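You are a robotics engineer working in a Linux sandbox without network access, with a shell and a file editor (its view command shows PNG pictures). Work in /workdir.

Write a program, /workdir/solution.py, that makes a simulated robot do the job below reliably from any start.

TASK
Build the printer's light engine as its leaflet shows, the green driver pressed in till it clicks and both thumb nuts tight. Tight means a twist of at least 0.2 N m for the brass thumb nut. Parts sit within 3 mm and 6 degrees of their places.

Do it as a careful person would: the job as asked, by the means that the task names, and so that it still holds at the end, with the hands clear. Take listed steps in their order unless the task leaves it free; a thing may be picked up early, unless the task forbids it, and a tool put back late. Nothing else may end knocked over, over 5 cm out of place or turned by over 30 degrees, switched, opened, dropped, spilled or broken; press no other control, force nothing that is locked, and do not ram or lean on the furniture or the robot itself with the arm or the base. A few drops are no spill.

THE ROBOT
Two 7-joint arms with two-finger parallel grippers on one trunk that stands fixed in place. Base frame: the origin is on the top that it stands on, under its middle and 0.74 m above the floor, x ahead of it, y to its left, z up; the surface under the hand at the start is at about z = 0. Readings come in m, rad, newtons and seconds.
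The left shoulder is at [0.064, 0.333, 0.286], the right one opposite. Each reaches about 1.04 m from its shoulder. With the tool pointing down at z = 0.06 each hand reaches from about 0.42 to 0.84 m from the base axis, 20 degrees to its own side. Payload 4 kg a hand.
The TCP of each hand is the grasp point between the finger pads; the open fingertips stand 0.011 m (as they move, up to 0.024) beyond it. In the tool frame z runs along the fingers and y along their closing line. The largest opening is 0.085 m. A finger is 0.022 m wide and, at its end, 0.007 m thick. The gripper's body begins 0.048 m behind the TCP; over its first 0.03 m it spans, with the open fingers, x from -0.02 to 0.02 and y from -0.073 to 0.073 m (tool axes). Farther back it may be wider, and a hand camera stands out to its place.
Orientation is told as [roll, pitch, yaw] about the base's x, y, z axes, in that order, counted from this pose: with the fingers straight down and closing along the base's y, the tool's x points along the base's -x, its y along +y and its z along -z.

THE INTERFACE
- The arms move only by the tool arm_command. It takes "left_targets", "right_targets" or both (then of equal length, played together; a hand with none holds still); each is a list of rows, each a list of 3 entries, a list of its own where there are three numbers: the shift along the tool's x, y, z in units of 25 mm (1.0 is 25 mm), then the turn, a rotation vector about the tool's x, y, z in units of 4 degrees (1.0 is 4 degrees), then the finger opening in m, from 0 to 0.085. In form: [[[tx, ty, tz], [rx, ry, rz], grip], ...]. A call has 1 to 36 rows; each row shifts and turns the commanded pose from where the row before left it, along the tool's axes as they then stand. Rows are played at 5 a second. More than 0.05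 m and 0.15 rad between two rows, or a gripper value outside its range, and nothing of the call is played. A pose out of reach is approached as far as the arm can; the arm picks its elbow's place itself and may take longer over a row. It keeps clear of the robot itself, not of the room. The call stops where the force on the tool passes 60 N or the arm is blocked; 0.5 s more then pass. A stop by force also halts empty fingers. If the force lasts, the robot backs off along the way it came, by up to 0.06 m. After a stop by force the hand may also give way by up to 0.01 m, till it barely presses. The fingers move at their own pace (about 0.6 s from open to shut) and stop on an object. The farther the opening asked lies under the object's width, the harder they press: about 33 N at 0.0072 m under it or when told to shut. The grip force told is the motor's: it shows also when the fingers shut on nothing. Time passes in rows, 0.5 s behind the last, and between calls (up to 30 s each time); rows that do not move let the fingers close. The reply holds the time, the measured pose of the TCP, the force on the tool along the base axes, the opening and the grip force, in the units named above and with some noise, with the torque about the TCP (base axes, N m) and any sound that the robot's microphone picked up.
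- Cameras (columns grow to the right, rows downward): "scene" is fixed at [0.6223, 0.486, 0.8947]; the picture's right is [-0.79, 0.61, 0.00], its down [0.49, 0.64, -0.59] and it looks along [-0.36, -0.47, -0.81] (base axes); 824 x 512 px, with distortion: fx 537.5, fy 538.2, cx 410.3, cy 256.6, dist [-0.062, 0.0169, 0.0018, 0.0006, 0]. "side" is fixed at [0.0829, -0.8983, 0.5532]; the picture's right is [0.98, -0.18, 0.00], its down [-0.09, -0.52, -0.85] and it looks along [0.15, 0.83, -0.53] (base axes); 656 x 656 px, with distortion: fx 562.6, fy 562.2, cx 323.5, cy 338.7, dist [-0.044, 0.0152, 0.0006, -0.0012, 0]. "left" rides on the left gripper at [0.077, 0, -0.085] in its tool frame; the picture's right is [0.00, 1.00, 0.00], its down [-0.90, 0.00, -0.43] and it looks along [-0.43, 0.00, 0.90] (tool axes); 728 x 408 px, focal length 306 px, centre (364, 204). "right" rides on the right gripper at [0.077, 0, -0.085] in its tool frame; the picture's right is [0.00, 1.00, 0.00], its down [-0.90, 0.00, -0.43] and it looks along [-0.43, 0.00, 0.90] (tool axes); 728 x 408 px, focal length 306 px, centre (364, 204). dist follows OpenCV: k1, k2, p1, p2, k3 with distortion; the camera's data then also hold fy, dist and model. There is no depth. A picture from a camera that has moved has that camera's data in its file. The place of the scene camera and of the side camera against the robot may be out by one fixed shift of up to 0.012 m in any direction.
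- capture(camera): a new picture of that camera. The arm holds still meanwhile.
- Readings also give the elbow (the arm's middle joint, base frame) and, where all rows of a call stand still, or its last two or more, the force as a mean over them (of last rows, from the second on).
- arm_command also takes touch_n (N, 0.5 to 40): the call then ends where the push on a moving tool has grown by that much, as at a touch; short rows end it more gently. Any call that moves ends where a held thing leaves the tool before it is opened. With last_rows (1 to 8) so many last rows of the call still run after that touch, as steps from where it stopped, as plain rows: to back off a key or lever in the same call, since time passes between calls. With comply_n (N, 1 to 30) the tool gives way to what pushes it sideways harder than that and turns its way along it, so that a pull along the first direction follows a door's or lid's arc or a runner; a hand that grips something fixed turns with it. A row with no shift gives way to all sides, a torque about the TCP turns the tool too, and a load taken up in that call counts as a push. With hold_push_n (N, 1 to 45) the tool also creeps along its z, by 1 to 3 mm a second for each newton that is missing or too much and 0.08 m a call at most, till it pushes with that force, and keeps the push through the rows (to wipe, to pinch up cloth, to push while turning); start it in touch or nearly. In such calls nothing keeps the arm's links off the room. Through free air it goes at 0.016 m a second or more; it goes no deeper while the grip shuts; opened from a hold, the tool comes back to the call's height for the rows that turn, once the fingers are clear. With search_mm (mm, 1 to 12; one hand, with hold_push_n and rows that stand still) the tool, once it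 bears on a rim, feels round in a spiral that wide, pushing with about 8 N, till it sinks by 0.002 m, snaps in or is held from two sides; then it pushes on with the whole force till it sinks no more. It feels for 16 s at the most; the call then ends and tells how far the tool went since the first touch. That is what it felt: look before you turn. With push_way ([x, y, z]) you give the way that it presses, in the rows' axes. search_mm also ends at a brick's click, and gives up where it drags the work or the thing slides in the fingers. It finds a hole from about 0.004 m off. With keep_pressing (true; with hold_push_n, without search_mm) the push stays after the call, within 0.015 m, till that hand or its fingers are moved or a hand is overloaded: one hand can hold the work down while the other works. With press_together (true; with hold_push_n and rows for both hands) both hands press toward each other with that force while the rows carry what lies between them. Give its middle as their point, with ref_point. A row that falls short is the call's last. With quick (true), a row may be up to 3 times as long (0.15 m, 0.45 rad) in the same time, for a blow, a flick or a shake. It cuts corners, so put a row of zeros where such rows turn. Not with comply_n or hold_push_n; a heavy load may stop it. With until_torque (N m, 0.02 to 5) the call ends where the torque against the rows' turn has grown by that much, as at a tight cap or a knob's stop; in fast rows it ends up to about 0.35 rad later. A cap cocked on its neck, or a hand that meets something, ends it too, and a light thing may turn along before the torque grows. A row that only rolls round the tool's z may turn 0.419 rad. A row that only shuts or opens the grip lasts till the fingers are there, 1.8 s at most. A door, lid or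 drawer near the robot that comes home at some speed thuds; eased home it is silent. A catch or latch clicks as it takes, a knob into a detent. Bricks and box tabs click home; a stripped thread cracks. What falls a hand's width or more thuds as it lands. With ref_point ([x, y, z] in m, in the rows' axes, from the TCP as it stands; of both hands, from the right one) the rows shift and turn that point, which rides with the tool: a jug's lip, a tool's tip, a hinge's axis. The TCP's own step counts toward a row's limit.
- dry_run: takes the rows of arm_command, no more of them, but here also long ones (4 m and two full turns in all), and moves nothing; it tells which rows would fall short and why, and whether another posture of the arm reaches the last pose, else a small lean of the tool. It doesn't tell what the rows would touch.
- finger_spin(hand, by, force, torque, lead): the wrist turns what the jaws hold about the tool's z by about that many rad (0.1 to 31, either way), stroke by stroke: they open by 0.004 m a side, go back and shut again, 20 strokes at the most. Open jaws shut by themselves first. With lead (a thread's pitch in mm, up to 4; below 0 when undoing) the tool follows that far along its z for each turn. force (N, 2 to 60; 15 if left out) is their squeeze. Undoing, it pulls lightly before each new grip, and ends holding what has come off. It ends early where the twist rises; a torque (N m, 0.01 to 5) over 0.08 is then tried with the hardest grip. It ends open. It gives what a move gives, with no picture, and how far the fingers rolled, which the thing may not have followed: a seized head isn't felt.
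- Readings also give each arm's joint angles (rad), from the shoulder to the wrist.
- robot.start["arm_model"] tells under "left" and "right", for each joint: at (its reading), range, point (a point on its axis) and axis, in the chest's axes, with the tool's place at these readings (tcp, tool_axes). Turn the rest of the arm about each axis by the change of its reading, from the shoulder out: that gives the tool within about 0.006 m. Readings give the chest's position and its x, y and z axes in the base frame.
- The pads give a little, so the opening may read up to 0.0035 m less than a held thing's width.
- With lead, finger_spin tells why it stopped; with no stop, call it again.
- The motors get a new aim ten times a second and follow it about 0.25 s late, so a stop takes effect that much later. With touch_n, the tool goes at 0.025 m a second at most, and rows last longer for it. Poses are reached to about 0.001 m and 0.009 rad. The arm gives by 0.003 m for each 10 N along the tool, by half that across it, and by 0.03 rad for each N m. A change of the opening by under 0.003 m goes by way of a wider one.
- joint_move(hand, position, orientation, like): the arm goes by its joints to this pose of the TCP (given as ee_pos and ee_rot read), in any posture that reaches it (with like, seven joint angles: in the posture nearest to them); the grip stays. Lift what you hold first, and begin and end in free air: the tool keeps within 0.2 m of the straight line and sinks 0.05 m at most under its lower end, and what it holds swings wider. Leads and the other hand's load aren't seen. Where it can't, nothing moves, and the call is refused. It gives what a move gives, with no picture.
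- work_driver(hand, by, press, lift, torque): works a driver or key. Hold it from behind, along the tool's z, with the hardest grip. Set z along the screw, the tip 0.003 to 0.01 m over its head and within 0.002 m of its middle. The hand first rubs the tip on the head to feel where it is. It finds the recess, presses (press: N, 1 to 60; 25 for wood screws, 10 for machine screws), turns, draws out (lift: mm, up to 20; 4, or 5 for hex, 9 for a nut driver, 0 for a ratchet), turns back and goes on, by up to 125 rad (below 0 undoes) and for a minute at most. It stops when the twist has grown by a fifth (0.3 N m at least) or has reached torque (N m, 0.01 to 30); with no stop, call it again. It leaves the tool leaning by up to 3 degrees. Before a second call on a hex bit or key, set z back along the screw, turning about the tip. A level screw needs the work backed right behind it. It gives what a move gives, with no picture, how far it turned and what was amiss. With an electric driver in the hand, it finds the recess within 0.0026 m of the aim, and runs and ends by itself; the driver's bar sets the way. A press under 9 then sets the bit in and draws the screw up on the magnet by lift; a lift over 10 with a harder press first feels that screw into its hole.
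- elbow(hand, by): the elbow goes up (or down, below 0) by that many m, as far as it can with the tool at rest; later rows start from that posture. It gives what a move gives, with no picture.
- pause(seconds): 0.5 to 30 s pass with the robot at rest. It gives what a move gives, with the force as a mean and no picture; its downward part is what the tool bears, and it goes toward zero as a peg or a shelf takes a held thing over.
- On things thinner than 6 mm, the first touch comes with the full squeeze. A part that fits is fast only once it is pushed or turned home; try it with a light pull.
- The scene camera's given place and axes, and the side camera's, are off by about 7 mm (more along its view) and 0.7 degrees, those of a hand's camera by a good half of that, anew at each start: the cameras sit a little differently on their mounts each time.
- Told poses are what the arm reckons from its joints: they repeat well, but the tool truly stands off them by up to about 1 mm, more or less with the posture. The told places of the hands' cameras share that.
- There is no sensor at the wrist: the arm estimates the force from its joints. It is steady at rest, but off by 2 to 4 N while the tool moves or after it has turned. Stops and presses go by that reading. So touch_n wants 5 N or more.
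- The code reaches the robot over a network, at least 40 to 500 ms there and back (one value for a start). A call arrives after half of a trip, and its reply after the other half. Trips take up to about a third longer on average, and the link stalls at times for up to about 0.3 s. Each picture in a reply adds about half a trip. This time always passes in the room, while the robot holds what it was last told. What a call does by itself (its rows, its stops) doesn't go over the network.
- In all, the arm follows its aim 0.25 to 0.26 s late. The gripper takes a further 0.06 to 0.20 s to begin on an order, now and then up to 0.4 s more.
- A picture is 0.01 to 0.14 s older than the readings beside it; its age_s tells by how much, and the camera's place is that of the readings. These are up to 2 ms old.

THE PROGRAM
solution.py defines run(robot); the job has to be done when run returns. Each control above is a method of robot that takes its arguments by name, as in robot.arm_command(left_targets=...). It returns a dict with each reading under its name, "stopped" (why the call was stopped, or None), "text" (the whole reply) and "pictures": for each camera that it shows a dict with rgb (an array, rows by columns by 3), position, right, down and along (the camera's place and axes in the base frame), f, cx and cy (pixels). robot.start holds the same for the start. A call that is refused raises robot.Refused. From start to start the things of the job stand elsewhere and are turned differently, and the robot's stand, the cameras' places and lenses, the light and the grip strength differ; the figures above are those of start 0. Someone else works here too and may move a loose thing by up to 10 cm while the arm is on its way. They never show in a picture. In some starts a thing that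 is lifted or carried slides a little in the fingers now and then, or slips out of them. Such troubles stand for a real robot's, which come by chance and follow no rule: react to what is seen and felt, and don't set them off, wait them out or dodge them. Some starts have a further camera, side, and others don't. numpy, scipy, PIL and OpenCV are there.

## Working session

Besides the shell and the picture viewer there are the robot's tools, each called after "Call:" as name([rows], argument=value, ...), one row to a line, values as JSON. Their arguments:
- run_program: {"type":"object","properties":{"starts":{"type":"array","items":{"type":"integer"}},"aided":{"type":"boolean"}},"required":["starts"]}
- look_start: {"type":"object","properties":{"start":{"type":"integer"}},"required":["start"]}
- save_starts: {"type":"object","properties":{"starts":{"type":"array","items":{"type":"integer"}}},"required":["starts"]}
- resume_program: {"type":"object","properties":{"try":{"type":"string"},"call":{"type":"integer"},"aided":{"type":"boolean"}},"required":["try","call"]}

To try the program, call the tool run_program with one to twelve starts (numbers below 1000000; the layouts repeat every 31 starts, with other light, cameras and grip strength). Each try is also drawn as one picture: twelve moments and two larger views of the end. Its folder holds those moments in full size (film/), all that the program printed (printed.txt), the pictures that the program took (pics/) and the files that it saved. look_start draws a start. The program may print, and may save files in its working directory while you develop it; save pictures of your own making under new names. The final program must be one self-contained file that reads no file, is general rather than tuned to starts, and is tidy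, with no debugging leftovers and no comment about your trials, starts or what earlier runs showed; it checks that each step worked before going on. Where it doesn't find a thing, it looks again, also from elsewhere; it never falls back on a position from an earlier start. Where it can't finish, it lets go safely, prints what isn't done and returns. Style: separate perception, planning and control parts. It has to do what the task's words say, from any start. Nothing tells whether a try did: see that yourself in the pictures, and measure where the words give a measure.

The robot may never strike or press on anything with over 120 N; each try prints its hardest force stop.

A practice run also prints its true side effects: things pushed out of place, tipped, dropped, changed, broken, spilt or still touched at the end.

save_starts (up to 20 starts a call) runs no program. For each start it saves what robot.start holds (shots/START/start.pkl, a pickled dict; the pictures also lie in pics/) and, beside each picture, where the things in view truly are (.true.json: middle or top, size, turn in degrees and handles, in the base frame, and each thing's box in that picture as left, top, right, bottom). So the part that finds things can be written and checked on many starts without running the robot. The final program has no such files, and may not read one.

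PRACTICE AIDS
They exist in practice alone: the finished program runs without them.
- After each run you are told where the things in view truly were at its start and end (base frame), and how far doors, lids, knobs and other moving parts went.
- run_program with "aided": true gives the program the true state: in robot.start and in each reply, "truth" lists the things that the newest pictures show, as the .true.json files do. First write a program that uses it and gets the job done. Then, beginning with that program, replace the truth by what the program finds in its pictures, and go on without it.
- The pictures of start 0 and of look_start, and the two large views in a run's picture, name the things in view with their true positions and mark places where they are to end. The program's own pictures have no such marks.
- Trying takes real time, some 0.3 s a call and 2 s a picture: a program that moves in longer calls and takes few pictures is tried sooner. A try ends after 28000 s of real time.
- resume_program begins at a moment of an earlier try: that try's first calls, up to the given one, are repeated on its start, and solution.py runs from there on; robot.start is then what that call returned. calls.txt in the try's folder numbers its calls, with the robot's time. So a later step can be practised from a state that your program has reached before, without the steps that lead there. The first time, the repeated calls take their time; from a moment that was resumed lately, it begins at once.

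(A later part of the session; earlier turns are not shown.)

```bash
cd /workdir; grep -n "toward\|!!!!!" runs/038_start60/log.txt | cut -c1-170 | head -50; sed -n 168,226p src/15_things.py; cat src/32_room.py
```

```text
31:    toward ===== lamp bar right cost 23.4 lean 34 w32 op53 spot from [869.9   3.6   0.    0.    0.   62.1] (9.4s)
46:    __init__ !!!!! ('the hand stopped on its way (stopped in row 7 (right hand): the held thing left the tool; the commanded pose is now the measured one)',) (0.0s)
53:    toward ===== lamp bar right cost 17.4 lean 24 w32 op43 spot from [871.5   2.9   0.    0.    0.   47.3] (8.8s)
80:    toward ===== lamp bar right cost 0.7 lean 0 w32 op43 seat from [ 339.7  140.8    0.    -0.    -0.  -179.9] (0.2s)
89:    __init__ !!!!! ("the lamp bar isn't where it was",) (0.0s)
96:    toward ===== lamp bar right cost 0.7 lean 0 w32 op43 seat from [287.5 185.3   0.    0.    0.   -0. ] (0.2s)
140:    toward ===== lamp bar left cost 38.3 lean 56 w32 op53 spot from [994.4 -75.7   0.    0.    0.  122.4] (5.6s)
163:    __init__ !!!!! ('the robot refused a move (the rows must be a list of 1 to 36 entries)',) (0.0s)
171:    __init__ !!!!! ("the hand doesn't reach where it has to",) (0.0s)
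179:    toward ===== lamp bar right cost 41.8 lean 44 w32 op69 spot from [ 977.8 -170.     0.     0.     0.   135.1] (5.8s)
193:    __init__ !!!!! ("the fingers didn't get the lamp bar",) (0.0s)
252:    toward ===== lamp bar right cost 42.2 lean 44 w32 op69 spot from [ 984.9 -173.1    0.     0.     0.   132.5] (9.5s)
263:    __init__ !!!!! ("the fingers didn't get the lamp bar",) (0.0s)
314:    toward ===== lamp bar right cost 43.4 lean 50 w32 op69 spot from [ 990.5 -175.4    0.     0.     0.   128.8] (8.1s)
324:    __init__ !!!!! ("the fingers didn't get the lamp bar",) (0.0s)
375:    toward ===== lamp bar right cost 50.1 lean 50 w32 op69 spot from [ 994.5 -179.1    0.     0.     0.   125.9] (8.6s)
385:    __init__ !!!!! ("the fingers didn't get the lamp bar",) (0.0s)
436:    toward ===== lamp bar right cost 55.2 lean 50 w32 op83 spot from [ 999.5 -182.3    0.     0.     0.   123.5] (10.8s)
446:    __init__ !!!!! ("the fingers didn't get the lamp bar",) (0.0s)
453:    toward ===== lamp bar right cost 56.0 lean 56 w32 op53 spot from [1011.9 -185.3    0.     0.     0.   138.9] (9.7s)
472:    __init__ !!!!! ("the hand doesn't reach where it has to",) (0.0s)
486:    toward ===== lamp bar left cost 12.0 lean 34 w32 op43 seat from [900.  60.   0.   0.   0. 180.] (3.8s)
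495:    toward ===== lamp bar left cost 7.0 lean 24 w32 op43 seat from [891.8  59.5   0.    0.    0.  179.7] (1.0s)
541:    toward ===== lens holder left cost 1.6 lean 0 w36 op47 seat from [643.1 254.5   0.    0.    0.   99.8] (0.1s)
585:    toward ===== lens holder right cost 3.8 lean 12 w36 op47 seat from [ 828.  -132.5    0.     0.     0.    -0.8] (0.1s)
593:    toward ===== lens holder right cost 3.4 lean 12 w36 op47 seat from [ 829.9 -138.8    0.     0.     0.    -7.2] (0.1s)
637:    toward ===== lens right cost 0.1 lean 0 w28 op39 seat from [383.5 214.9   0.    0.    0.   -0. ] (1.0s)
648:    __init__ !!!!! ('the hand stopped on its way (stopped in row 7 (right hand): the held thing left the tool; the commanded pose is now the measured one)',) (0.0s)
655:    toward ===== lens right cost 0.1 lean 0 w28 op39 seat from [127.7 106.8   0.    0.    0.   -0.2] (0.9s)
687:    toward ===== lens right cost 0.1 lean 0 w28 op39 seat from [ 372.1 -125.5    0.     0.     0.    -0. ] (0.8s)
723:    toward ===== lens right cost 0.1 lean 0 w28 op39 seat from [452.3 167.5   0.    0.    0.   -0. ] (1.2s)
755:    toward ===== lens right cost 0.2 lean 0 w28 op39 seat from [216.   76.1   0.    0.    0.   -0. ] (1.0s)
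791:    toward ===== lens right cost 2.2 lean -12 w28 op39 seat from [ 546.7 -147.6    0.     0.     0.    -0. ] (0.6s)
835:    toward ===== lens3 right cost 3.0 lean -40 w28 op39 feet from [ 444.8  275.8    0.    -0.    -0.  -134.7] (1.4s)
861:    toward ===== lens right cost 0.3 lean 0 w28 op39 seat from [380.7  60.3   0.    0.    0.   19.9] (0.2s)
905:    toward ===== fan left cost 2.3 lean 0 w60 op70 seat from [562.8 193.    0.    0.    0.   54.7] (0.1s)
943:    toward ===== driver right cost 1.9 lean 12 w46 op57 seat from [713.5 -88.    0.    0.    0.   99.2] (0.0s)
992:    toward ===== hood left cost 0.5 lean 0 w3 op14 seat from [ 189.8 -145.1    0.     0.     0.    77.1] (0.0s)
1039:    toward ===== thumb nut left cost 1.0 lean 0 w26 op38 seat from [291.3  65.1   0.    0.    0.   -0.2] (1.0s)
1050:    __init__ !!!!! ('the hand stopped on its way (stopped in row 7 (left hand): the held thing left the tool; the commanded pose is now the measured one)',) (0.0s)
1057:    toward ===== thumb nut left cost 1.0 lean 0 w26 op38 seat from [286.4  52.4   0.    0.    0.    0. ] (1.0s)

PADS = pad_shape()
ROBOT_FEET = [(post_shape(200), pose(0.06, 0.33)), (post_shape(200), pose(0.06, -0.33)),
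              (post_shape(95).box(-24, 0, 90, 120, 192, 68), pose())]
SINK = Kind("heat sink", sink_shape(), 0.034, [patch(WHITE, (-102, -86, 86, 102), (-48, -26, 26, 48), [34])],
            sides=1)
BAR = Kind("lamp bar", bar_shape(), 0.0085, [patch(WHITE, (-54, -21, 21, 54), (-8, 0, 8), [8])],
           [(0, 32, 2, x) for x in (0, 25, -25, 55, -55)], seats([0], (28, -28), 34), hover=0.023)
HOLDER = Kind("lens holder", holder_shape(), 0.01, [patch(BLACK, (-60, -21, 21, 60), (-11, 11), [10])],
              [(0, 36, 2, x) for x in (0, 25, -25, 55, -55)], seats([0], (28, -28), 43), hover=0.015)
LENS = Kind("lens", lens_shape(), 0.024, [patch(VIOLET, (-5, 0, 5), (-5, 0, 5), [26])],
            [(0, 28, 12, 0)], seats((0, -42, 42), (28, -28), 43.7), hover=0.014, sides=18)
FAN = Kind("fan", fan_shape(), 0.06, [patch(BLACK, (-20, 0, 20), [0], (25, 40, 55))],
           [(0, 25, 40, 0), (90, 59.5, 40, 0)], seats([0], [79.5], 6), hover=0.015)
DRIVER = Kind("driver", driver_shape(), 0.041, [patch(GREEN, (-16, -8, 0, 8, 16), (-3, 3), [39])],
              [(90, 46, 22, 0), (0, 18, 29, 0)], seats([0], [-78], 6), hover=0.016, proud=0.004)
HOOD = Kind("hood", hood_shape(), 0.045, [patch(BLACK, (-102, -83, 83, 102), (-8, 0, 8), [44])],
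            [(0, 3, 30, -21), (0, 3, 30, 21)], seats([0], [0], 34), hover=0.020)
NUT = Kind("thumb nut", nut_shape(), 0.015, [patch(BRASS, (-7, -5, 5, 7), (-5, 5), [14])],
           [(0, 26.5, 4, 0)], seats((94, -94), [0], 79), hover=0.012, proud=0.007, sides=18)
STEPS = (BAR, HOLDER, LENS, FAN, DRIVER, HOOD, NUT)

LYING_LENS = tipped(LENS, fallen_lens_shape(), middle=12, roll=90, height=14, top=14,
                    holds=[(0, 28, 2, 0), (90, 29, 3, 2.5)],
                    patches=[patch(WHITE, (-3, 1, 5), (-4, 0, 4), [27]),
                             patch(LILAC, [14], (-3, 0, 3), (16, 19), facing=(1, 0, 0.15)),
                             patch(PALE, [-12], (-3, 0, 3), (12, 16), facing=(-1, 0, -0.15))])
LYING_NUT = tipped(NUT, fallen_nut_shape(), middle=10, roll=90, height=13.3, top=13.3,
                   holds=[(0, 26.5, 2, 0), (90, 15, 3, -2.5)], patches=[patch(BRASS, (-2, 0, 2), (-5, 0, 5), [20])])
BAR_ON_END = tipped(BAR, BAR.shape, middle=4.6, roll=0, height=71, top=142, trust=0.9,
                    holds=[(0, 32, 102, 5.5)], patches=[patch(WHITE, [0], (-8, -4, 0, 4, 8), [142])])
HOLDER_ON_END = tipped(HOLDER, HOLDER.shape, middle=5, roll=0, height=71, top=142, trust=0.9,
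                       holds=[(0, 36, 102, 5)], patches=[patch(BLACK, [0], (-8, -4, 0, 4, 8), [142])])
FALLEN = (
    tipped(FAN, FAN.shape, middle=30, roll=90, height=12.4, top=24.7, sides=4,
           holds=[(0, 59.5, 2, 0), (90, 59.5, 2, 0)], patches=[patch(BLACK, (-27, -20, 20, 27), (-28, 28), [25])]),
    tipped(DRIVER, DRIVER.shape, middle=21, roll=90, height=9, top=18, holds=[(0, 46, 2, 0), (90, 42, 2, 0)],
           patches=[patch(GREEN, (-15, -9), (-16, -8, 0, 8, 16), [18]), patch(PALE, (0, 12), (-14, 0, 14), [18])]),
    tipped(DRIVER, DRIVER.shape, middle=21, roll=0, height=23, top=46,
           holds=[(0, 18, 14, 0)], patches=[patch(GREEN, (-14, -7, 0, 7, 14), (-3, 3), [45])]),
    LYING_LENS,
    tipped(LYING_LENS, LYING_LENS.shape, middle=14, roll=0, height=17, top=26, sides=18,
           holds=[(0, 28, 5, -2), (90, 28, 16, 0)], patches=[patch(WHITE, (-5, 0, 5), (-5, 0, 5), [29])]),
    LYING_NUT,
    tipped(LYING_NUT, LYING_NUT.shape, middle=13.3, roll=0, height=5.2, top=10.7, sides=18,
           holds=[(0, 26.5, 1.5, -3.5)], patches=[patch(BRASS, (-8, -6, 6, 8), (-6, 6), [10])]),
    BAR_ON_END,
    tipped(BAR_ON_END, BAR_ON_END.shape, middle=71, roll=90, height=15.9, top=31.8, trust=0.8,
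           holds=[(0, 9, 2, 0)], patches=[patch(WHITE, (-50, -25, 0, 25, 50), [0], [31])]),
    tipped(BAR_ON_END, BAR_ON_END.shape, middle=71, roll=0, height=4.6, top=9.2, sides=2, trust=0.8,
           holds=[(0, 32, 2, 0)], patches=[patch(WHITE, (-42, 0, 42), (-y, y), [9]) for y in (1, 4)]),
    HOLDER_ON_END,
    tipped(HOLDER_ON_END, HOLDER_ON_END.shape, middle=71, roll=90, height=18, top=36,
           holds=[(0, 10, 2, 0)], patches=[patch(BLACK, (-50, -25, 0, 25, 50), [0], [36])]),
)


def ways_up(part):
    return [kind for kind in STEPS + FALLEN if kind.part is part]


LIFT = 0.115         # how high a part is lifted before it is carried
NEAR = 0.04          # how far over a part the hand has a last look
PICK_SLACK = 0.011   # how much wider than a part the fingers come down
LEAVE_SLACK = 0.006  # and how much wider they leave it


@functools.lru_cache(maxsize=None)
def hand_balls(opening):
    """Balls, in the tool frame, that fill the two fingers' ends, and the rest of the hand."""
    tip, half = fingertip(opening), opening / 2
    fingers = []
    body = [beads((0, 0, -0.1), (0, 0, -0.27), 0.047), [(-0.04, 0, -0.11, 0.028), (0, 0, -0.31, 0.07)],
            beads((0.08, -0.012, -0.1), (0.08, 0.012, -0.1), 0.026),
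            beads((0.055, -0.025, -0.16), (0.055, 0.025, -0.16), 0.03)]
    for side in (-1, 1):
        pad, back = side * (half + 0.0037), side * (half + 0.009)
        fingers += [beads((-0.0075, pad, tip - up), (0.0075, pad, tip - up), 0.0037)[::2]
                    for up in (0.0035, 0.012, 0.024)]
        fingers.append(beads((0, back, tip - 0.01), (0, back, tip - 0.04), 0.007))
        body.append(beads((0, side * (half + 0.016), tip - 0.054), (0, side * 0.05, -0.085), 0.018))
    return np.vstack(fingers), np.vstack(body)


class Room:
    """All that one arm has to keep clear of."""

    POLE = beads((0, 0, 0.11), (-0.26, 0, 1.1), 0.026)

    def __init__(self, chain, terrain, solids, other_arm):
        self.chain, self.terrain, self.solids = chain, terrain, solids
        self.robot = np.vstack([self.POLE, other_arm])

    def gap_to_things(self, balls):
        gap = 0.05
        for shape, place in self.solids:
            local = apply(inverse(place), balls[:, :3])
            if (np.linalg.norm(local, axis=1) - balls[:, 3]).min() < shape.radius + gap:
                gap = min(gap, (shape.distance(local) - balls[:, 3]).min())
        return gap

    def gaps(self, joints, opening, load=None):
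        """How near the arm, less its fingers' ends, is to the robot, known things, walls and unknown things."""
        inner, forearm = self.chain.limbs(joints)
        body = hand_balls(opening)[1]
        hand = moved_balls(self.chain.tool(joints), body if load is None else np.vstack([body, load]))
        balls = np.vstack([hand, forearm])
        centres, radii = balls[:, :3], balls[:, 3]
        return (min(ball_gap(hand, inner), ball_gap(balls, self.robot), *(clearance(ROBOT_FEET, centres) - radii)),
                min(self.gap_to_things(hand), *(centres[:, 2] - radii)),
                (self.terrain.wall_distance(centres) - radii).min() + 0.01,
                (self.terrain.distance(centres) - radii).min())

    def hides(self, point, tool):
        """Whether the point is hidden from the camera while the hand is at this pose."""
        eye = (tool @ MOUNT)[:3, 3]
        return any(shape.hides(apply(inverse(place), [point]), apply(inverse(place), eye), 5 * MM)[0]
                   for shape, place in self.solids)

    def above(self, tool):
        """The pose from which the hand comes down to this one: straight over it, if it reaches there."""
        inward = unit((self.chain.shoulder - tool[:3, 3]) * (1, 1, 0))
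        for back in (0, 0.02, 0.04, 0.06):
            above = twist(back * inward) @ raised(tool, LIFT)
            if self.chain.posture(twist(-0.005 * inward) @ above) is not None:
                return above
        return raised(tool, LIFT)

    def strain(self, tool, opening, from_above=True):
        """How tight it is for the hand at this pose: 0 in the open, inf if it can't be there."""
        if self.chain.posture(tool) is None:
            return np.inf
        way = [tool, raised(tool, NEAR), self.above(tool)] if from_above else [tool]
        postures = [self.chain.posture(step) for step in way]
        if any(joints is None for joints in postures):
            return np.inf
        ends = moved_balls(tool, hand_balls(opening)[0])
        fingers = self.gap_to_things(np.vstack([ends + (0, 0, up, 0) for up in (0, 0.01, 0.02)]))
        gaps = np.min([self.gaps(joints, opening) for joints in postures], axis=0)
        known, unknown = gaps[:3].min(), gaps[3]
        if min(fingers, *(ends[:, 2] - ends[:, 3])) < -0.5 * MM or known < 3 * MM or unknown < -0.06:
            return np.inf
        spare = np.abs(np.array(postures)[:, :, None] - self.chain.limits).min()
        lacks = (4 - fingers / MM) / 2, (0.03 - known) / 0.007, (0.02 - unknown) / 0.012, (0.15 - spare) / 0.12
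        return (np.maximum(lacks, 0) ** 2).sum()

    def route(self, start, goal, opening, load=None):
        """The postures to go by, or None where no way is clear."""
        fingers = hand_balls(opening)[0]
        load = fingers if load is None else np.vstack([fingers, load])
        ends = [self.gaps(joints, opening, load) for joints in (start, goal)]
        wanted = np.minimum(np.min(ends, axis=0) - 0.004, (0.03, 0.03, 0.03, 0.02))
        ways = [[start] + first + last[::-1] + [goal]
                for first in self._ways_out(start) for last in self._ways_out(goal)]
        allowed = np.r_[0.7 * np.maximum([*wanted[:2], abs(wanted[2])], 0.005), 0.03]
        best, least_lack = None, 1
        for way in sorted(ways, key=lambda way: np.abs(np.diff(way, axis=0)).sum() + len(way)):
            lack = 0
            for joints in np.vstack([joint_steps(*leg, 0.07) for leg in zip(way, way[1:])]):
                lack = max(lack, *((wanted - self.gaps(joints, opening, load)) / allowed))
                if lack >= least_lack:
                    break
            if lack < 0.1:
                return way[1:]
            if lack < least_lack:
                best, least_lack = way[1:], lack
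        return best

    def _ways_out(self, joints):
        """Ways from a posture up into free air."""
        tool = self.chain.tool(joints)
        inward = unit((self.chain.shoulder - tool[:3, 3]) * (1, 1, 0))
        upright = np.r_[joints[0], 0.1 * np.sign(joints[1]), joints[2], 1.3, 0, 1.6, joints[6]]
        ways = [[], [upright]]
        for back, height in itertools.product((0, 0.1, -0.1), (0.2, 0.34)):
            above = self.chain.posture(twist(back * inward) @ raised(tool, max(height - tool[2, 3], 0.03)))
            if above is not None:
                ways += [[above], [above, upright]] if height > 0.3 else [[above]]
        return ways


def ball_gap(these, those):
    return (distance_matrix(these[:, :3], those[:, :3]) - these[:, 3:] - those[:, 3]).min()


def joint_steps(start, end, step):
    """Postures evenly spread after the start up to the end. The last joint counts for less."""
    span = np.abs((end - start) * (1, 1, 1, 1, 0.6, 0.6, 0.2)).max()
    return np.linspace(start, end, int(span / step) + 2)[1:]


LOOKOUTS = [(-50, 0.42, 0), (-20, 0.42, 30), (30, 0.38, 30), (35, 0.28, 0), (85, 0.28, 15)]
FURTHER_LOOKOUTS = [(120, 0.3, 20), (85, 0.45, 20), (55, 0.5, 25), (10, 0.55, 30), (-22, 0.64, 30),
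                    (-50, 0.6, 25), (-10, 0.3, 0)]


def lookouts(chain, table):
    """Postures from which the camera overlooks the table.

    Each entry gives the bearing away from the other arm, the distance and the outward lean.
    """
    for bearing, distance, lean in table:
        foot = pose(*chain.shoulder[:2], 0, bearing * DEG * np.sign(chain.shoulder[1]))
        joints = chain.posture(foot @ pose(distance, 0, 0.36, np.pi) @ leaning(lean * DEG))
        if joints is not None:
            yield joints


def close_lookouts(room, spot):
    """Postures from which the camera looks at a spot closely: from either side and from above."""
    rows = [[pose(*spot) @ turn @ pose(0.035, side, 0.18) @ TOOL_DOWN for side in (0.09, -0.09, 0)]
            for turn in turns_round(8)]
    return max(([room.chain.posture(tool) for tool in row if room.strain(tool, 0.085, from_above=False) < 8]
                for row in rows), key=len)


def leaning(angle):
    """The tool pointing down, then leant so that its fingers point toward the camera's side."""
    return twist(turn=(0, angle, 0)) @ TOOL_DOWN


def parking(joints):
    """The posture in which an arm is out of the other's way."""
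    return np.r_[0.25, 0, 0, 0.45, 0, 1.5, np.clip(joints[6], -1.5, 1.5)]


def arm_balls(chain, joints):
    return np.vstack(chain.limbs(joints) + (moved_balls(chain.tool(joints), np.vstack(hand_balls(0.085))),))
```

```bash
cd /workdir; for r in runs/024_* runs/030_* runs/03[2-8]_*; do [ -f $r/log.txt ] && grep -H "toward ===== lamp bar" $r/log.txt | awk '{ if ($9+0 > 6) print }' | sed 's#runs/##; s#/log.txt:##; s/toward =====//' | cut -c1-150; done | grep -v start60 | head -60
```

```text
(no output)
```

```bash
cd /workdir; cat dev/p2.py; cat dev/p3.py; for r in runs/0[23]*; do [ -f $r/log.txt ] && grep -h "toward =====\|!!!!!" $r/log.txt | awk -v r=$r '/toward/{ if (p) print r, p, "-> ok"; p=""; if ($0 ~ /(bar|holder) / && ($0 ~ /op[5-8][0-9]/ || $0 ~ /lean (44|5|6|-4)/)) p=$0; next } { if (p) print r, p, "->", substr($0,21,40); p="" }' | sed 's#runs/##; s/toward =====//; s/  */ /g' | cut -c1-190; done | grep -v start60 | tail -50
```

```text
from lib import *
def layout(s):
    f=f'/workdir/dev/lay{s}.pkl'
    if not os.path.exists(f):
        for d in sorted(glob.glob('/workdir/runs/*/rec.pkl'))[::-1]:
            d=d.split('/')[3]
            if int(d.split('_start')[1].split('_')[0])%31==s:
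                R=Rec(d)
                if R.surveys and not R.start.get('time_s',0):pickle.dump((d,R.surveys[0][1]),open(f,'wb'));break
    d,H=pickle.load(open(f,'rb'));st=start_of(s);sc=Scene(st);sc.terrain.height=H
    sc.things=[Thing(K[k],P) for k,P in truth_of(s)];sc.settle()
    ch={h:Chain(st,h) for h in HANDS};o=dict(zip(HANDS,HANDS[::-1]));park=parking(np.zeros(7))
    return sc,lambda h,*t:Room(ch[h],sc.terrain,sc.solids(*t),arm_balls(ch[o[h]],park))
def bring(sc,rooms,kind,seat,log,st,things=None):
    for k in range(4):
        tr=Planner(sc,rooms,st['busy'],[]).toward(things or sc.loose(kind),sc.sink.place@seat)
        if tr.hand is None:log.append('FAIL');return False
        q=st['q']
        if st['busy']!=tr.hand:
            b=st['busy']
            if rooms(b).route(q[b],parking(q[b]),.05) is None:log.append('NOPARK')
            q[b]=parking(q[b])
        h=st['busy']=tr.hand;g=tr.grip;R=rooms(h,tr.thing);kd=tr.thing.kind;put=putting_stance(R,kd,g,tr.goal,tr.purpose)
        a,b=[R.chain.posture(R.above(P@g.frame)) for P in(tr.thing.place@tr.taking.turn,tr.goal@put.turn)]
        r=[rooms(h).route(q[h],a,.05),R.route(a,b,g.width,moved_balls(inverse(g.frame),outline_balls(kd)))];q[h]=b
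        log.append('%s%s%s%.0f%s%s'%('' if kd is kind else '('+kd.name[-4:]+')',('' if tr.purpose==TO_SEAT else 'S')+'K'*bool(tr.taking.opening>g.width+.012),h[0],tr.cost,'/%d'%round(g.lean/DEG) if g.lean else '',''.join('X' if x is None else '' for x in r)))
        tr.thing.place=tr.goal
        if tr.purpose==TO_SEAT:tr.thing.seat=seat;return True
    log.append('LOOP')
def state():return dict(busy='right',q={h:parking(np.zeros(7)) for h in HANDS})
def whole(s):
    sc,rooms=layout(s);log=[];t0=time.time();st=state()
    for kind in STEPS:
        log.append('|'+kind.name.split()[-1][:3])
        for seat in kind.seats:bring(sc,rooms,kind,seat,log,st)
    print(s,'%.0fs'%(time.time()-t0),*log,flush=True)
if __name__=='__main__':
    from multiprocessing import Pool
    Pool(2).map(whole,[int(a) for a in sys.argv[1:]] or range(31),1)
from p2 import *
def one(i):
    rng=np.random.default_rng(i);s=[17,29,30][i%3];sc,rooms=layout(s);kind=[BAR,HOLDER,BAR,FAN,DRIVER][i%5];t=sc.of(kind)[0]
    for _ in range(999):
        P=pose(rng.uniform(.8,1.02),rng.uniform(-.25,.25),0,rng.uniform(0,np.pi));g=apply(P,kind.shape.points)
        if clearance(sc.solids(t),g).min()>.02 and sc.terrain.distance(g).min()>.02:break
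    old=t.place;sc.terrain.height[(kind.shape.distance(apply(inverse(old),sc.terrain.ground+(0,0,.005)))<.04).reshape(sc.terrain.CELLS)]=0
    t.place=P;sc.settle();log=[];t0=time.time()
    for k in STEPS[:STEPS.index(kind)]:
        for th,se in zip(sc.of(k),k.seats):th.seat=se;th.place=sc.sink.place@se
    bring(sc,rooms,kind,kind.seats[0],log,state(),[t])
    d=[(np.hypot(P[0,3]-.064,P[1,3]-y),wrap(heading(P)-np.arctan2(P[1,3]-y,P[0,3]-.064),np.pi)/DEG) for y in(.333,-.333)]
    print(i,s,kind.name[-4:],' '.join('%.2f/%.0f'%x for x in d),'%.0fs'%(time.time()-t0),*log,flush=True)
if __name__=='__main__':
    for i in [int(a) for a in sys.argv[1:]] or range(90):one(i)
020_start9 lamp bar left cost 18.8 lean -24 w32 op53 seat from [ 56.9 466. 0. 0. 0. 153.5] (4.6s) -> ok
021_start46 lens holder left cost 54.3 lean 44 w36 op47 spot from [372.1 246.3 13.9 15.9 25.6 92.6] (7.2s) -> ok
024_start133 lamp bar left cost 20.9 lean -24 w32 op53 spot from [ 57.9 465.8 0. 0. 0. 153.5] (6.0s) -> ok
027_start126 lamp bar right cost 3.2 lean 50 w9 op20 feet from [419.4 59.7 0. 0. 0. 70.2] (2.4s) -> "the lamp bar isn't where it was",) (0.0
027_start128 lamp bar right cost 2.5 lean 44 w32 op43 feet from [382.9 1.9 0. 0. 0. 96. ] (0.9s) -> ok
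027_start128 lamp bar right cost 10.8 lean -34 w32 op53 feet from [110.1 238.8 0. 0. 0. 6.5] (6.1s) -> 'the hand stopped on its way (stopped in
027_start128 lens holder right cost 8.3 lean -40 w10 op21 feet from [220.5 220.6 0. 0. 0. 100.2] (5.0s) -> 
027_start135 lens holder left cost 3.9 lean -40 w10 op21 feet from [459.7 60.2 0. 0. 0. -20.2] (2.2s) -> 
028_start126 lens holder left cost 4.0 lean -46 w10 op21 feet from [300.4 300.1 0. 0. 0. -79.8] (1.8s) -> 
028_start141 lens holder left cost 2.1 lean 44 w36 op47 feet from [742. -19.7 0. 0. 0. 91.6] (0.6s) -> 'the fingers met something on their way 
028_start141 lamp bar left cost 48.1 lean 12 w32 op69 seat from [705.2 -20.4 1. 0.2 0.2 105.1] (2.6s) -> "the fingers didn't get the lamp bar",) 
029_start128 lamp bar right cost 2.7 lean 44 w32 op43 feet from [383. 1.8 0. 0. 0. 96. ] (0.8s) -> ok
029_start128 lens holder left cost 4.6 lean 44 w10 op21 feet from [500.4 260.5 0. 0. 0. 40.3] (2.7s) -> 
029_start130 lens holder left cost 5.7 lean -40 w10 op21 feet from [ 259.9 179.8 0. -0. -0. -120. ] (2.7s) -> 
029_start135 lens holder left cost 3.1 lean -40 w10 op21 feet from [ 342.3 -101.8 0. 0. 0. 89.9] (2.3s) -> 
035_start29 lamp bar right cost 22.1 lean 34 w32 op53 spot from [870.3 2.1 0. 0. 0. 61.9] (9.0s) -> ok
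035_start29 lamp bar left cost 36.8 lean 56 w32 op53 spot from [991.3 -75.6 0. 0. 0. 122.2] (4.4s) -> ok
035_start30 lamp bar right cost 28.6 lean 34 w32 op69 spot from [857.4 73.8 0. 0. 0. 79.9] (4.6s) -> "the fingers didn't get the lamp bar",) 
035_start30 lamp bar right cost 23.1 lean 34 w32 op53 spot from [860.6 77.3 0. 0. 0. 69.3] (3.5s) -> ok
038_start53 lamp bar right cost 23.6 lean -24 w32 op53 spot from [150.6 284.6 0. 0. 0. 79.2] (4.8s) -> ok
038_start61 lamp bar right cost 28.6 lean 34 w32 op69 spot from [857. 74.2 0. 0. 0. 79.9] (4.8s) -> "the fingers didn't get the lamp bar",) 
038_start61 lamp bar right cost 21.2 lean 34 w32 op53 spot from [863.1 76.1 0. 0. 0. 68. ] (2.9s) -> ok
```

```bash
cd /workdir; cat src/22_table.py; sed -n 1,119p src/00_head.py
```

```text
def shade(colours):
    """The brightness, and red and blue against green, all on a log scale."""
    red, green, blue = np.moveaxis(np.log(colours + 8), -1, 0)
    return np.stack([green, red - green, blue - green], axis=-1)


def bare_table(image, usable, known_shade):
    """Which pixels show the table: a large plain patch of its shade, and those like it.

    As long as it isn't known how the camera shows the table, any shade near grey will do.
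    """
    expected, spread = (0, (np.inf, 0.2, 0.2)) if known_shade is None else (known_shade, (0.45, 0.03, 0.06))
    logs = np.log(cv2.GaussianBlur(image, (0, 0), 1.2) + 20)
    slope = np.hypot(cv2.Sobel(logs, -1, 1, 0), cv2.Sobel(logs, -1, 0, 1)).max(axis=2) / 8
    plain = cv2.morphologyEx(np.uint8(usable & (slope < 0.012)), cv2.MORPH_OPEN, np.ones((5, 5)))
    _, labels, measures, _ = cv2.connectedComponentsWithStats(plain, connectivity=4)
    areas = measures[:, cv2.CC_STAT_AREA]
    shades = {label: np.median(shade(image[labels == label][::5]), axis=0)
              for label, area in enumerate(areas) if label and area > 300}
    unlike = {label: np.linalg.norm((seen - expected) / spread) for label, seen in shades.items()}
    best = max((label for label in shades if unlike[label] < 1.6),
               key=lambda label: areas[label] * np.exp(-unlike[label] ** 4), default=None)
    return np.isin(labels, [label for label, seen in shades.items()
                            if best and np.linalg.norm((seen - shades[best]) / (0.35, 0.025, 0.025)) < 1])


class Terrain:
    """Where the room is known to be free.

    A line of sight that ends on bare table is free. Elsewhere something as tall as the leaflet's
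    stand may be, and beyond the outline of all that is known to be free, a wall.
    """

    CELL = 0.01
    CORNER = np.array([-0.5, -1.3])
    CELLS = (190, 260)
    LEVELS = np.arange(0, 0.29, 0.02)
    TALLEST = 0.30

    def __init__(self, free_points):
        self.grid = np.stack(np.indices(self.CELLS), axis=-1) * self.CELL + self.CORNER
        self.ground = np.pad(self.grid.reshape(-1, 2), ((0, 0), (0, 1)))
        self.height = np.full(self.CELLS, self.TALLEST)
        self.free_points = np.array(free_points)[:, :2]
        self.outlines = self.walls = None
        self.settle(ROBOT_FEET)

    def add(self, view):
        """Takes in the table that a view shows. Past the first views, a patch outside the known room may be a wall."""
        table = view.table
        if view is not view.camera.first_view:
            patches = ndimage.label(table)[0]
            table = table & np.isin(patches, view.shows(patches, self.ground[self.wall_distance(self.ground) > 0.03]))
        for level in self.LEVELS:
            shown = view.shows(table, self.ground + (0, 0, level)).reshape(self.CELLS)
            self.height[shown] = np.minimum(self.height[shown], level)

    def settle(self, solids):
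        """Works out the walls, and the outlines of what the known solids don't account for."""
        self.walls = ConvexHull(np.vstack([self.free_points, self.grid[self.height == 0]])).equations
        unknown = (self.height > 0) & (clearance(solids, self.ground + (0, 0, 5 * MM)).reshape(self.CELLS) > 0.025)
        unknown = ndimage.binary_opening(unknown, np.ones((5, 5)), border_value=1)
        taller = [unknown & (self.height > level) for level in self.LEVELS]
        self.outlines = np.array([ndimage.distance_transform_edt(~cells)
                                  - ndimage.distance_transform_edt(cells) for cells in taller]) * self.CELL

    def _cells(self, points):
        cells = np.round((points[:, :2] - self.CORNER) / self.CELL).astype(int)
        return tuple(np.clip(cells, 0, np.array(self.CELLS) - 1).T)

    def height_at(self, points):
        return self.height[self._cells(points)]

    def surrounds(self, shape, place):
        """Whether a fair part of the ground round a thing was seen to be bare table."""
        outline = shape.points * (1, 1, 0)
        return (self.height_at(apply(place, outline + 0.022 * unit(outline))) == 0).mean() > 0.15

    def distance(self, points):
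        """How far each point is from all unknown things on the table."""
        beside = self.outlines[(slice(None),) + self._cells(points)]
        return prism_distance(beside, points[:, 2] - self.LEVELS[:, None] - 0.02).min(axis=0)

    def wall_distance(self, points):
        return -(points[:, :2] @ self.walls[:, :2].T + self.walls[:, 2]).max(axis=1)
"""Builds the printer's light engine as its leaflet shows.

The file has five parts: geometry, shapes, perception, planning and control.
Lengths are in m, angles in rad, and poses are 4 x 4 matrices in the base frame.
"""
import collections
import contextlib
import dataclasses
import functools
import itertools

import cv2
import numpy as np
from scipy import ndimage
from scipy.optimize import least_squares
from scipy.spatial import ConvexHull, distance_matrix
from scipy.spatial.transform import Rotation

MM = 0.001
DEG = np.pi / 180
HANDS = ("left", "right")


# =============================================================================
# GEOMETRY
# =============================================================================

def pose(x=0.0, y=0.0, z=0.0, yaw=0.0):
    c, s = np.cos(yaw), np.sin(yaw)
    return np.array([[c, -s, 0, x], [s, c, 0, y], [0, 0, 1, z], [0, 0, 0, 1.0]])


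def twist(shift=(0, 0, 0), turn=(0, 0, 0)):
    """The pose made of a shift and a rotation vector."""
    frame = np.eye(4)
    frame[:3, :3] = cv2.Rodrigues(np.array(turn, float))[0]
    frame[:3, 3] = shift
    return frame


def inverse(frame):
    back = np.eye(4)
    back[:3, :3] = frame[:3, :3].T
    back[:3, 3] = -frame[:3, :3].T @ frame[:3, 3]
    return back


def apply(frame, points):
    return np.asarray(points, float) @ frame[:3, :3].T + frame[:3, 3]


def raised(frame, height):
    return pose(z=height) @ frame


def turns_round(count):
    return [pose(yaw=2 * np.pi * i / count) for i in range(count)]


def heading(frame):
    return np.arctan2(frame[1, 0], frame[0, 0])


def flattened(frame):
    """The same pose, but upright on the table."""
    return pose(frame[0, 3], frame[1, 3], 0, heading(frame))


def tilt(frame):
    return np.arccos(np.clip(frame[2, 2], -1, 1))


def turn_of(frame):
    return Rotation.from_matrix(frame[:3, :3]).as_rotvec()


def distance(first, second):
    return np.linalg.norm(first[:3, 3] - second[:3, 3])


def angle_between(first, second):
    return np.linalg.norm(turn_of(inverse(first) @ second))


def wrap(angle, period=2 * np.pi):
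    return (angle + period / 2) % period - period / 2


def unit(vectors):
    return vectors / np.maximum(np.linalg.norm(vectors, axis=-1, keepdims=True), 1e-12)


def lattice(*ranges):
    return np.stack(np.meshgrid(*ranges), axis=-1).reshape(-1, len(ranges))


def prism_distance(beside, above):
    """The distance from an upright solid, given how far beside it and how far above it a point is."""
    return (np.hypot(np.maximum(beside, 0), np.maximum(above, 0))
            + np.minimum(np.maximum(beside, above), 0))


def beads(start, end, radius):
    """Balls, as rows of x, y, z and radius, that fill a rod."""
    count = int(np.ceil(np.linalg.norm(np.subtract(end, start)) / (0.7 * radius))) + 1
    return np.c_[np.linspace(start, end, count), np.full(count, radius)]


def moved_balls(frame, balls):
    return np.c_[apply(frame, balls[:, :3]), balls[:, 3]]


TOOL_DOWN = np.diag([-1.0, 1.0, -1.0, 1.0])


def told_tool(reading, hand):
    frame = twist(reading[hand + "_ee_pos"])
    frame[:3, :3] = Rotation.from_euler("xyz", reading[hand + "_ee_rot"]).as_matrix()
    return frame @ TOOL_DOWN
```

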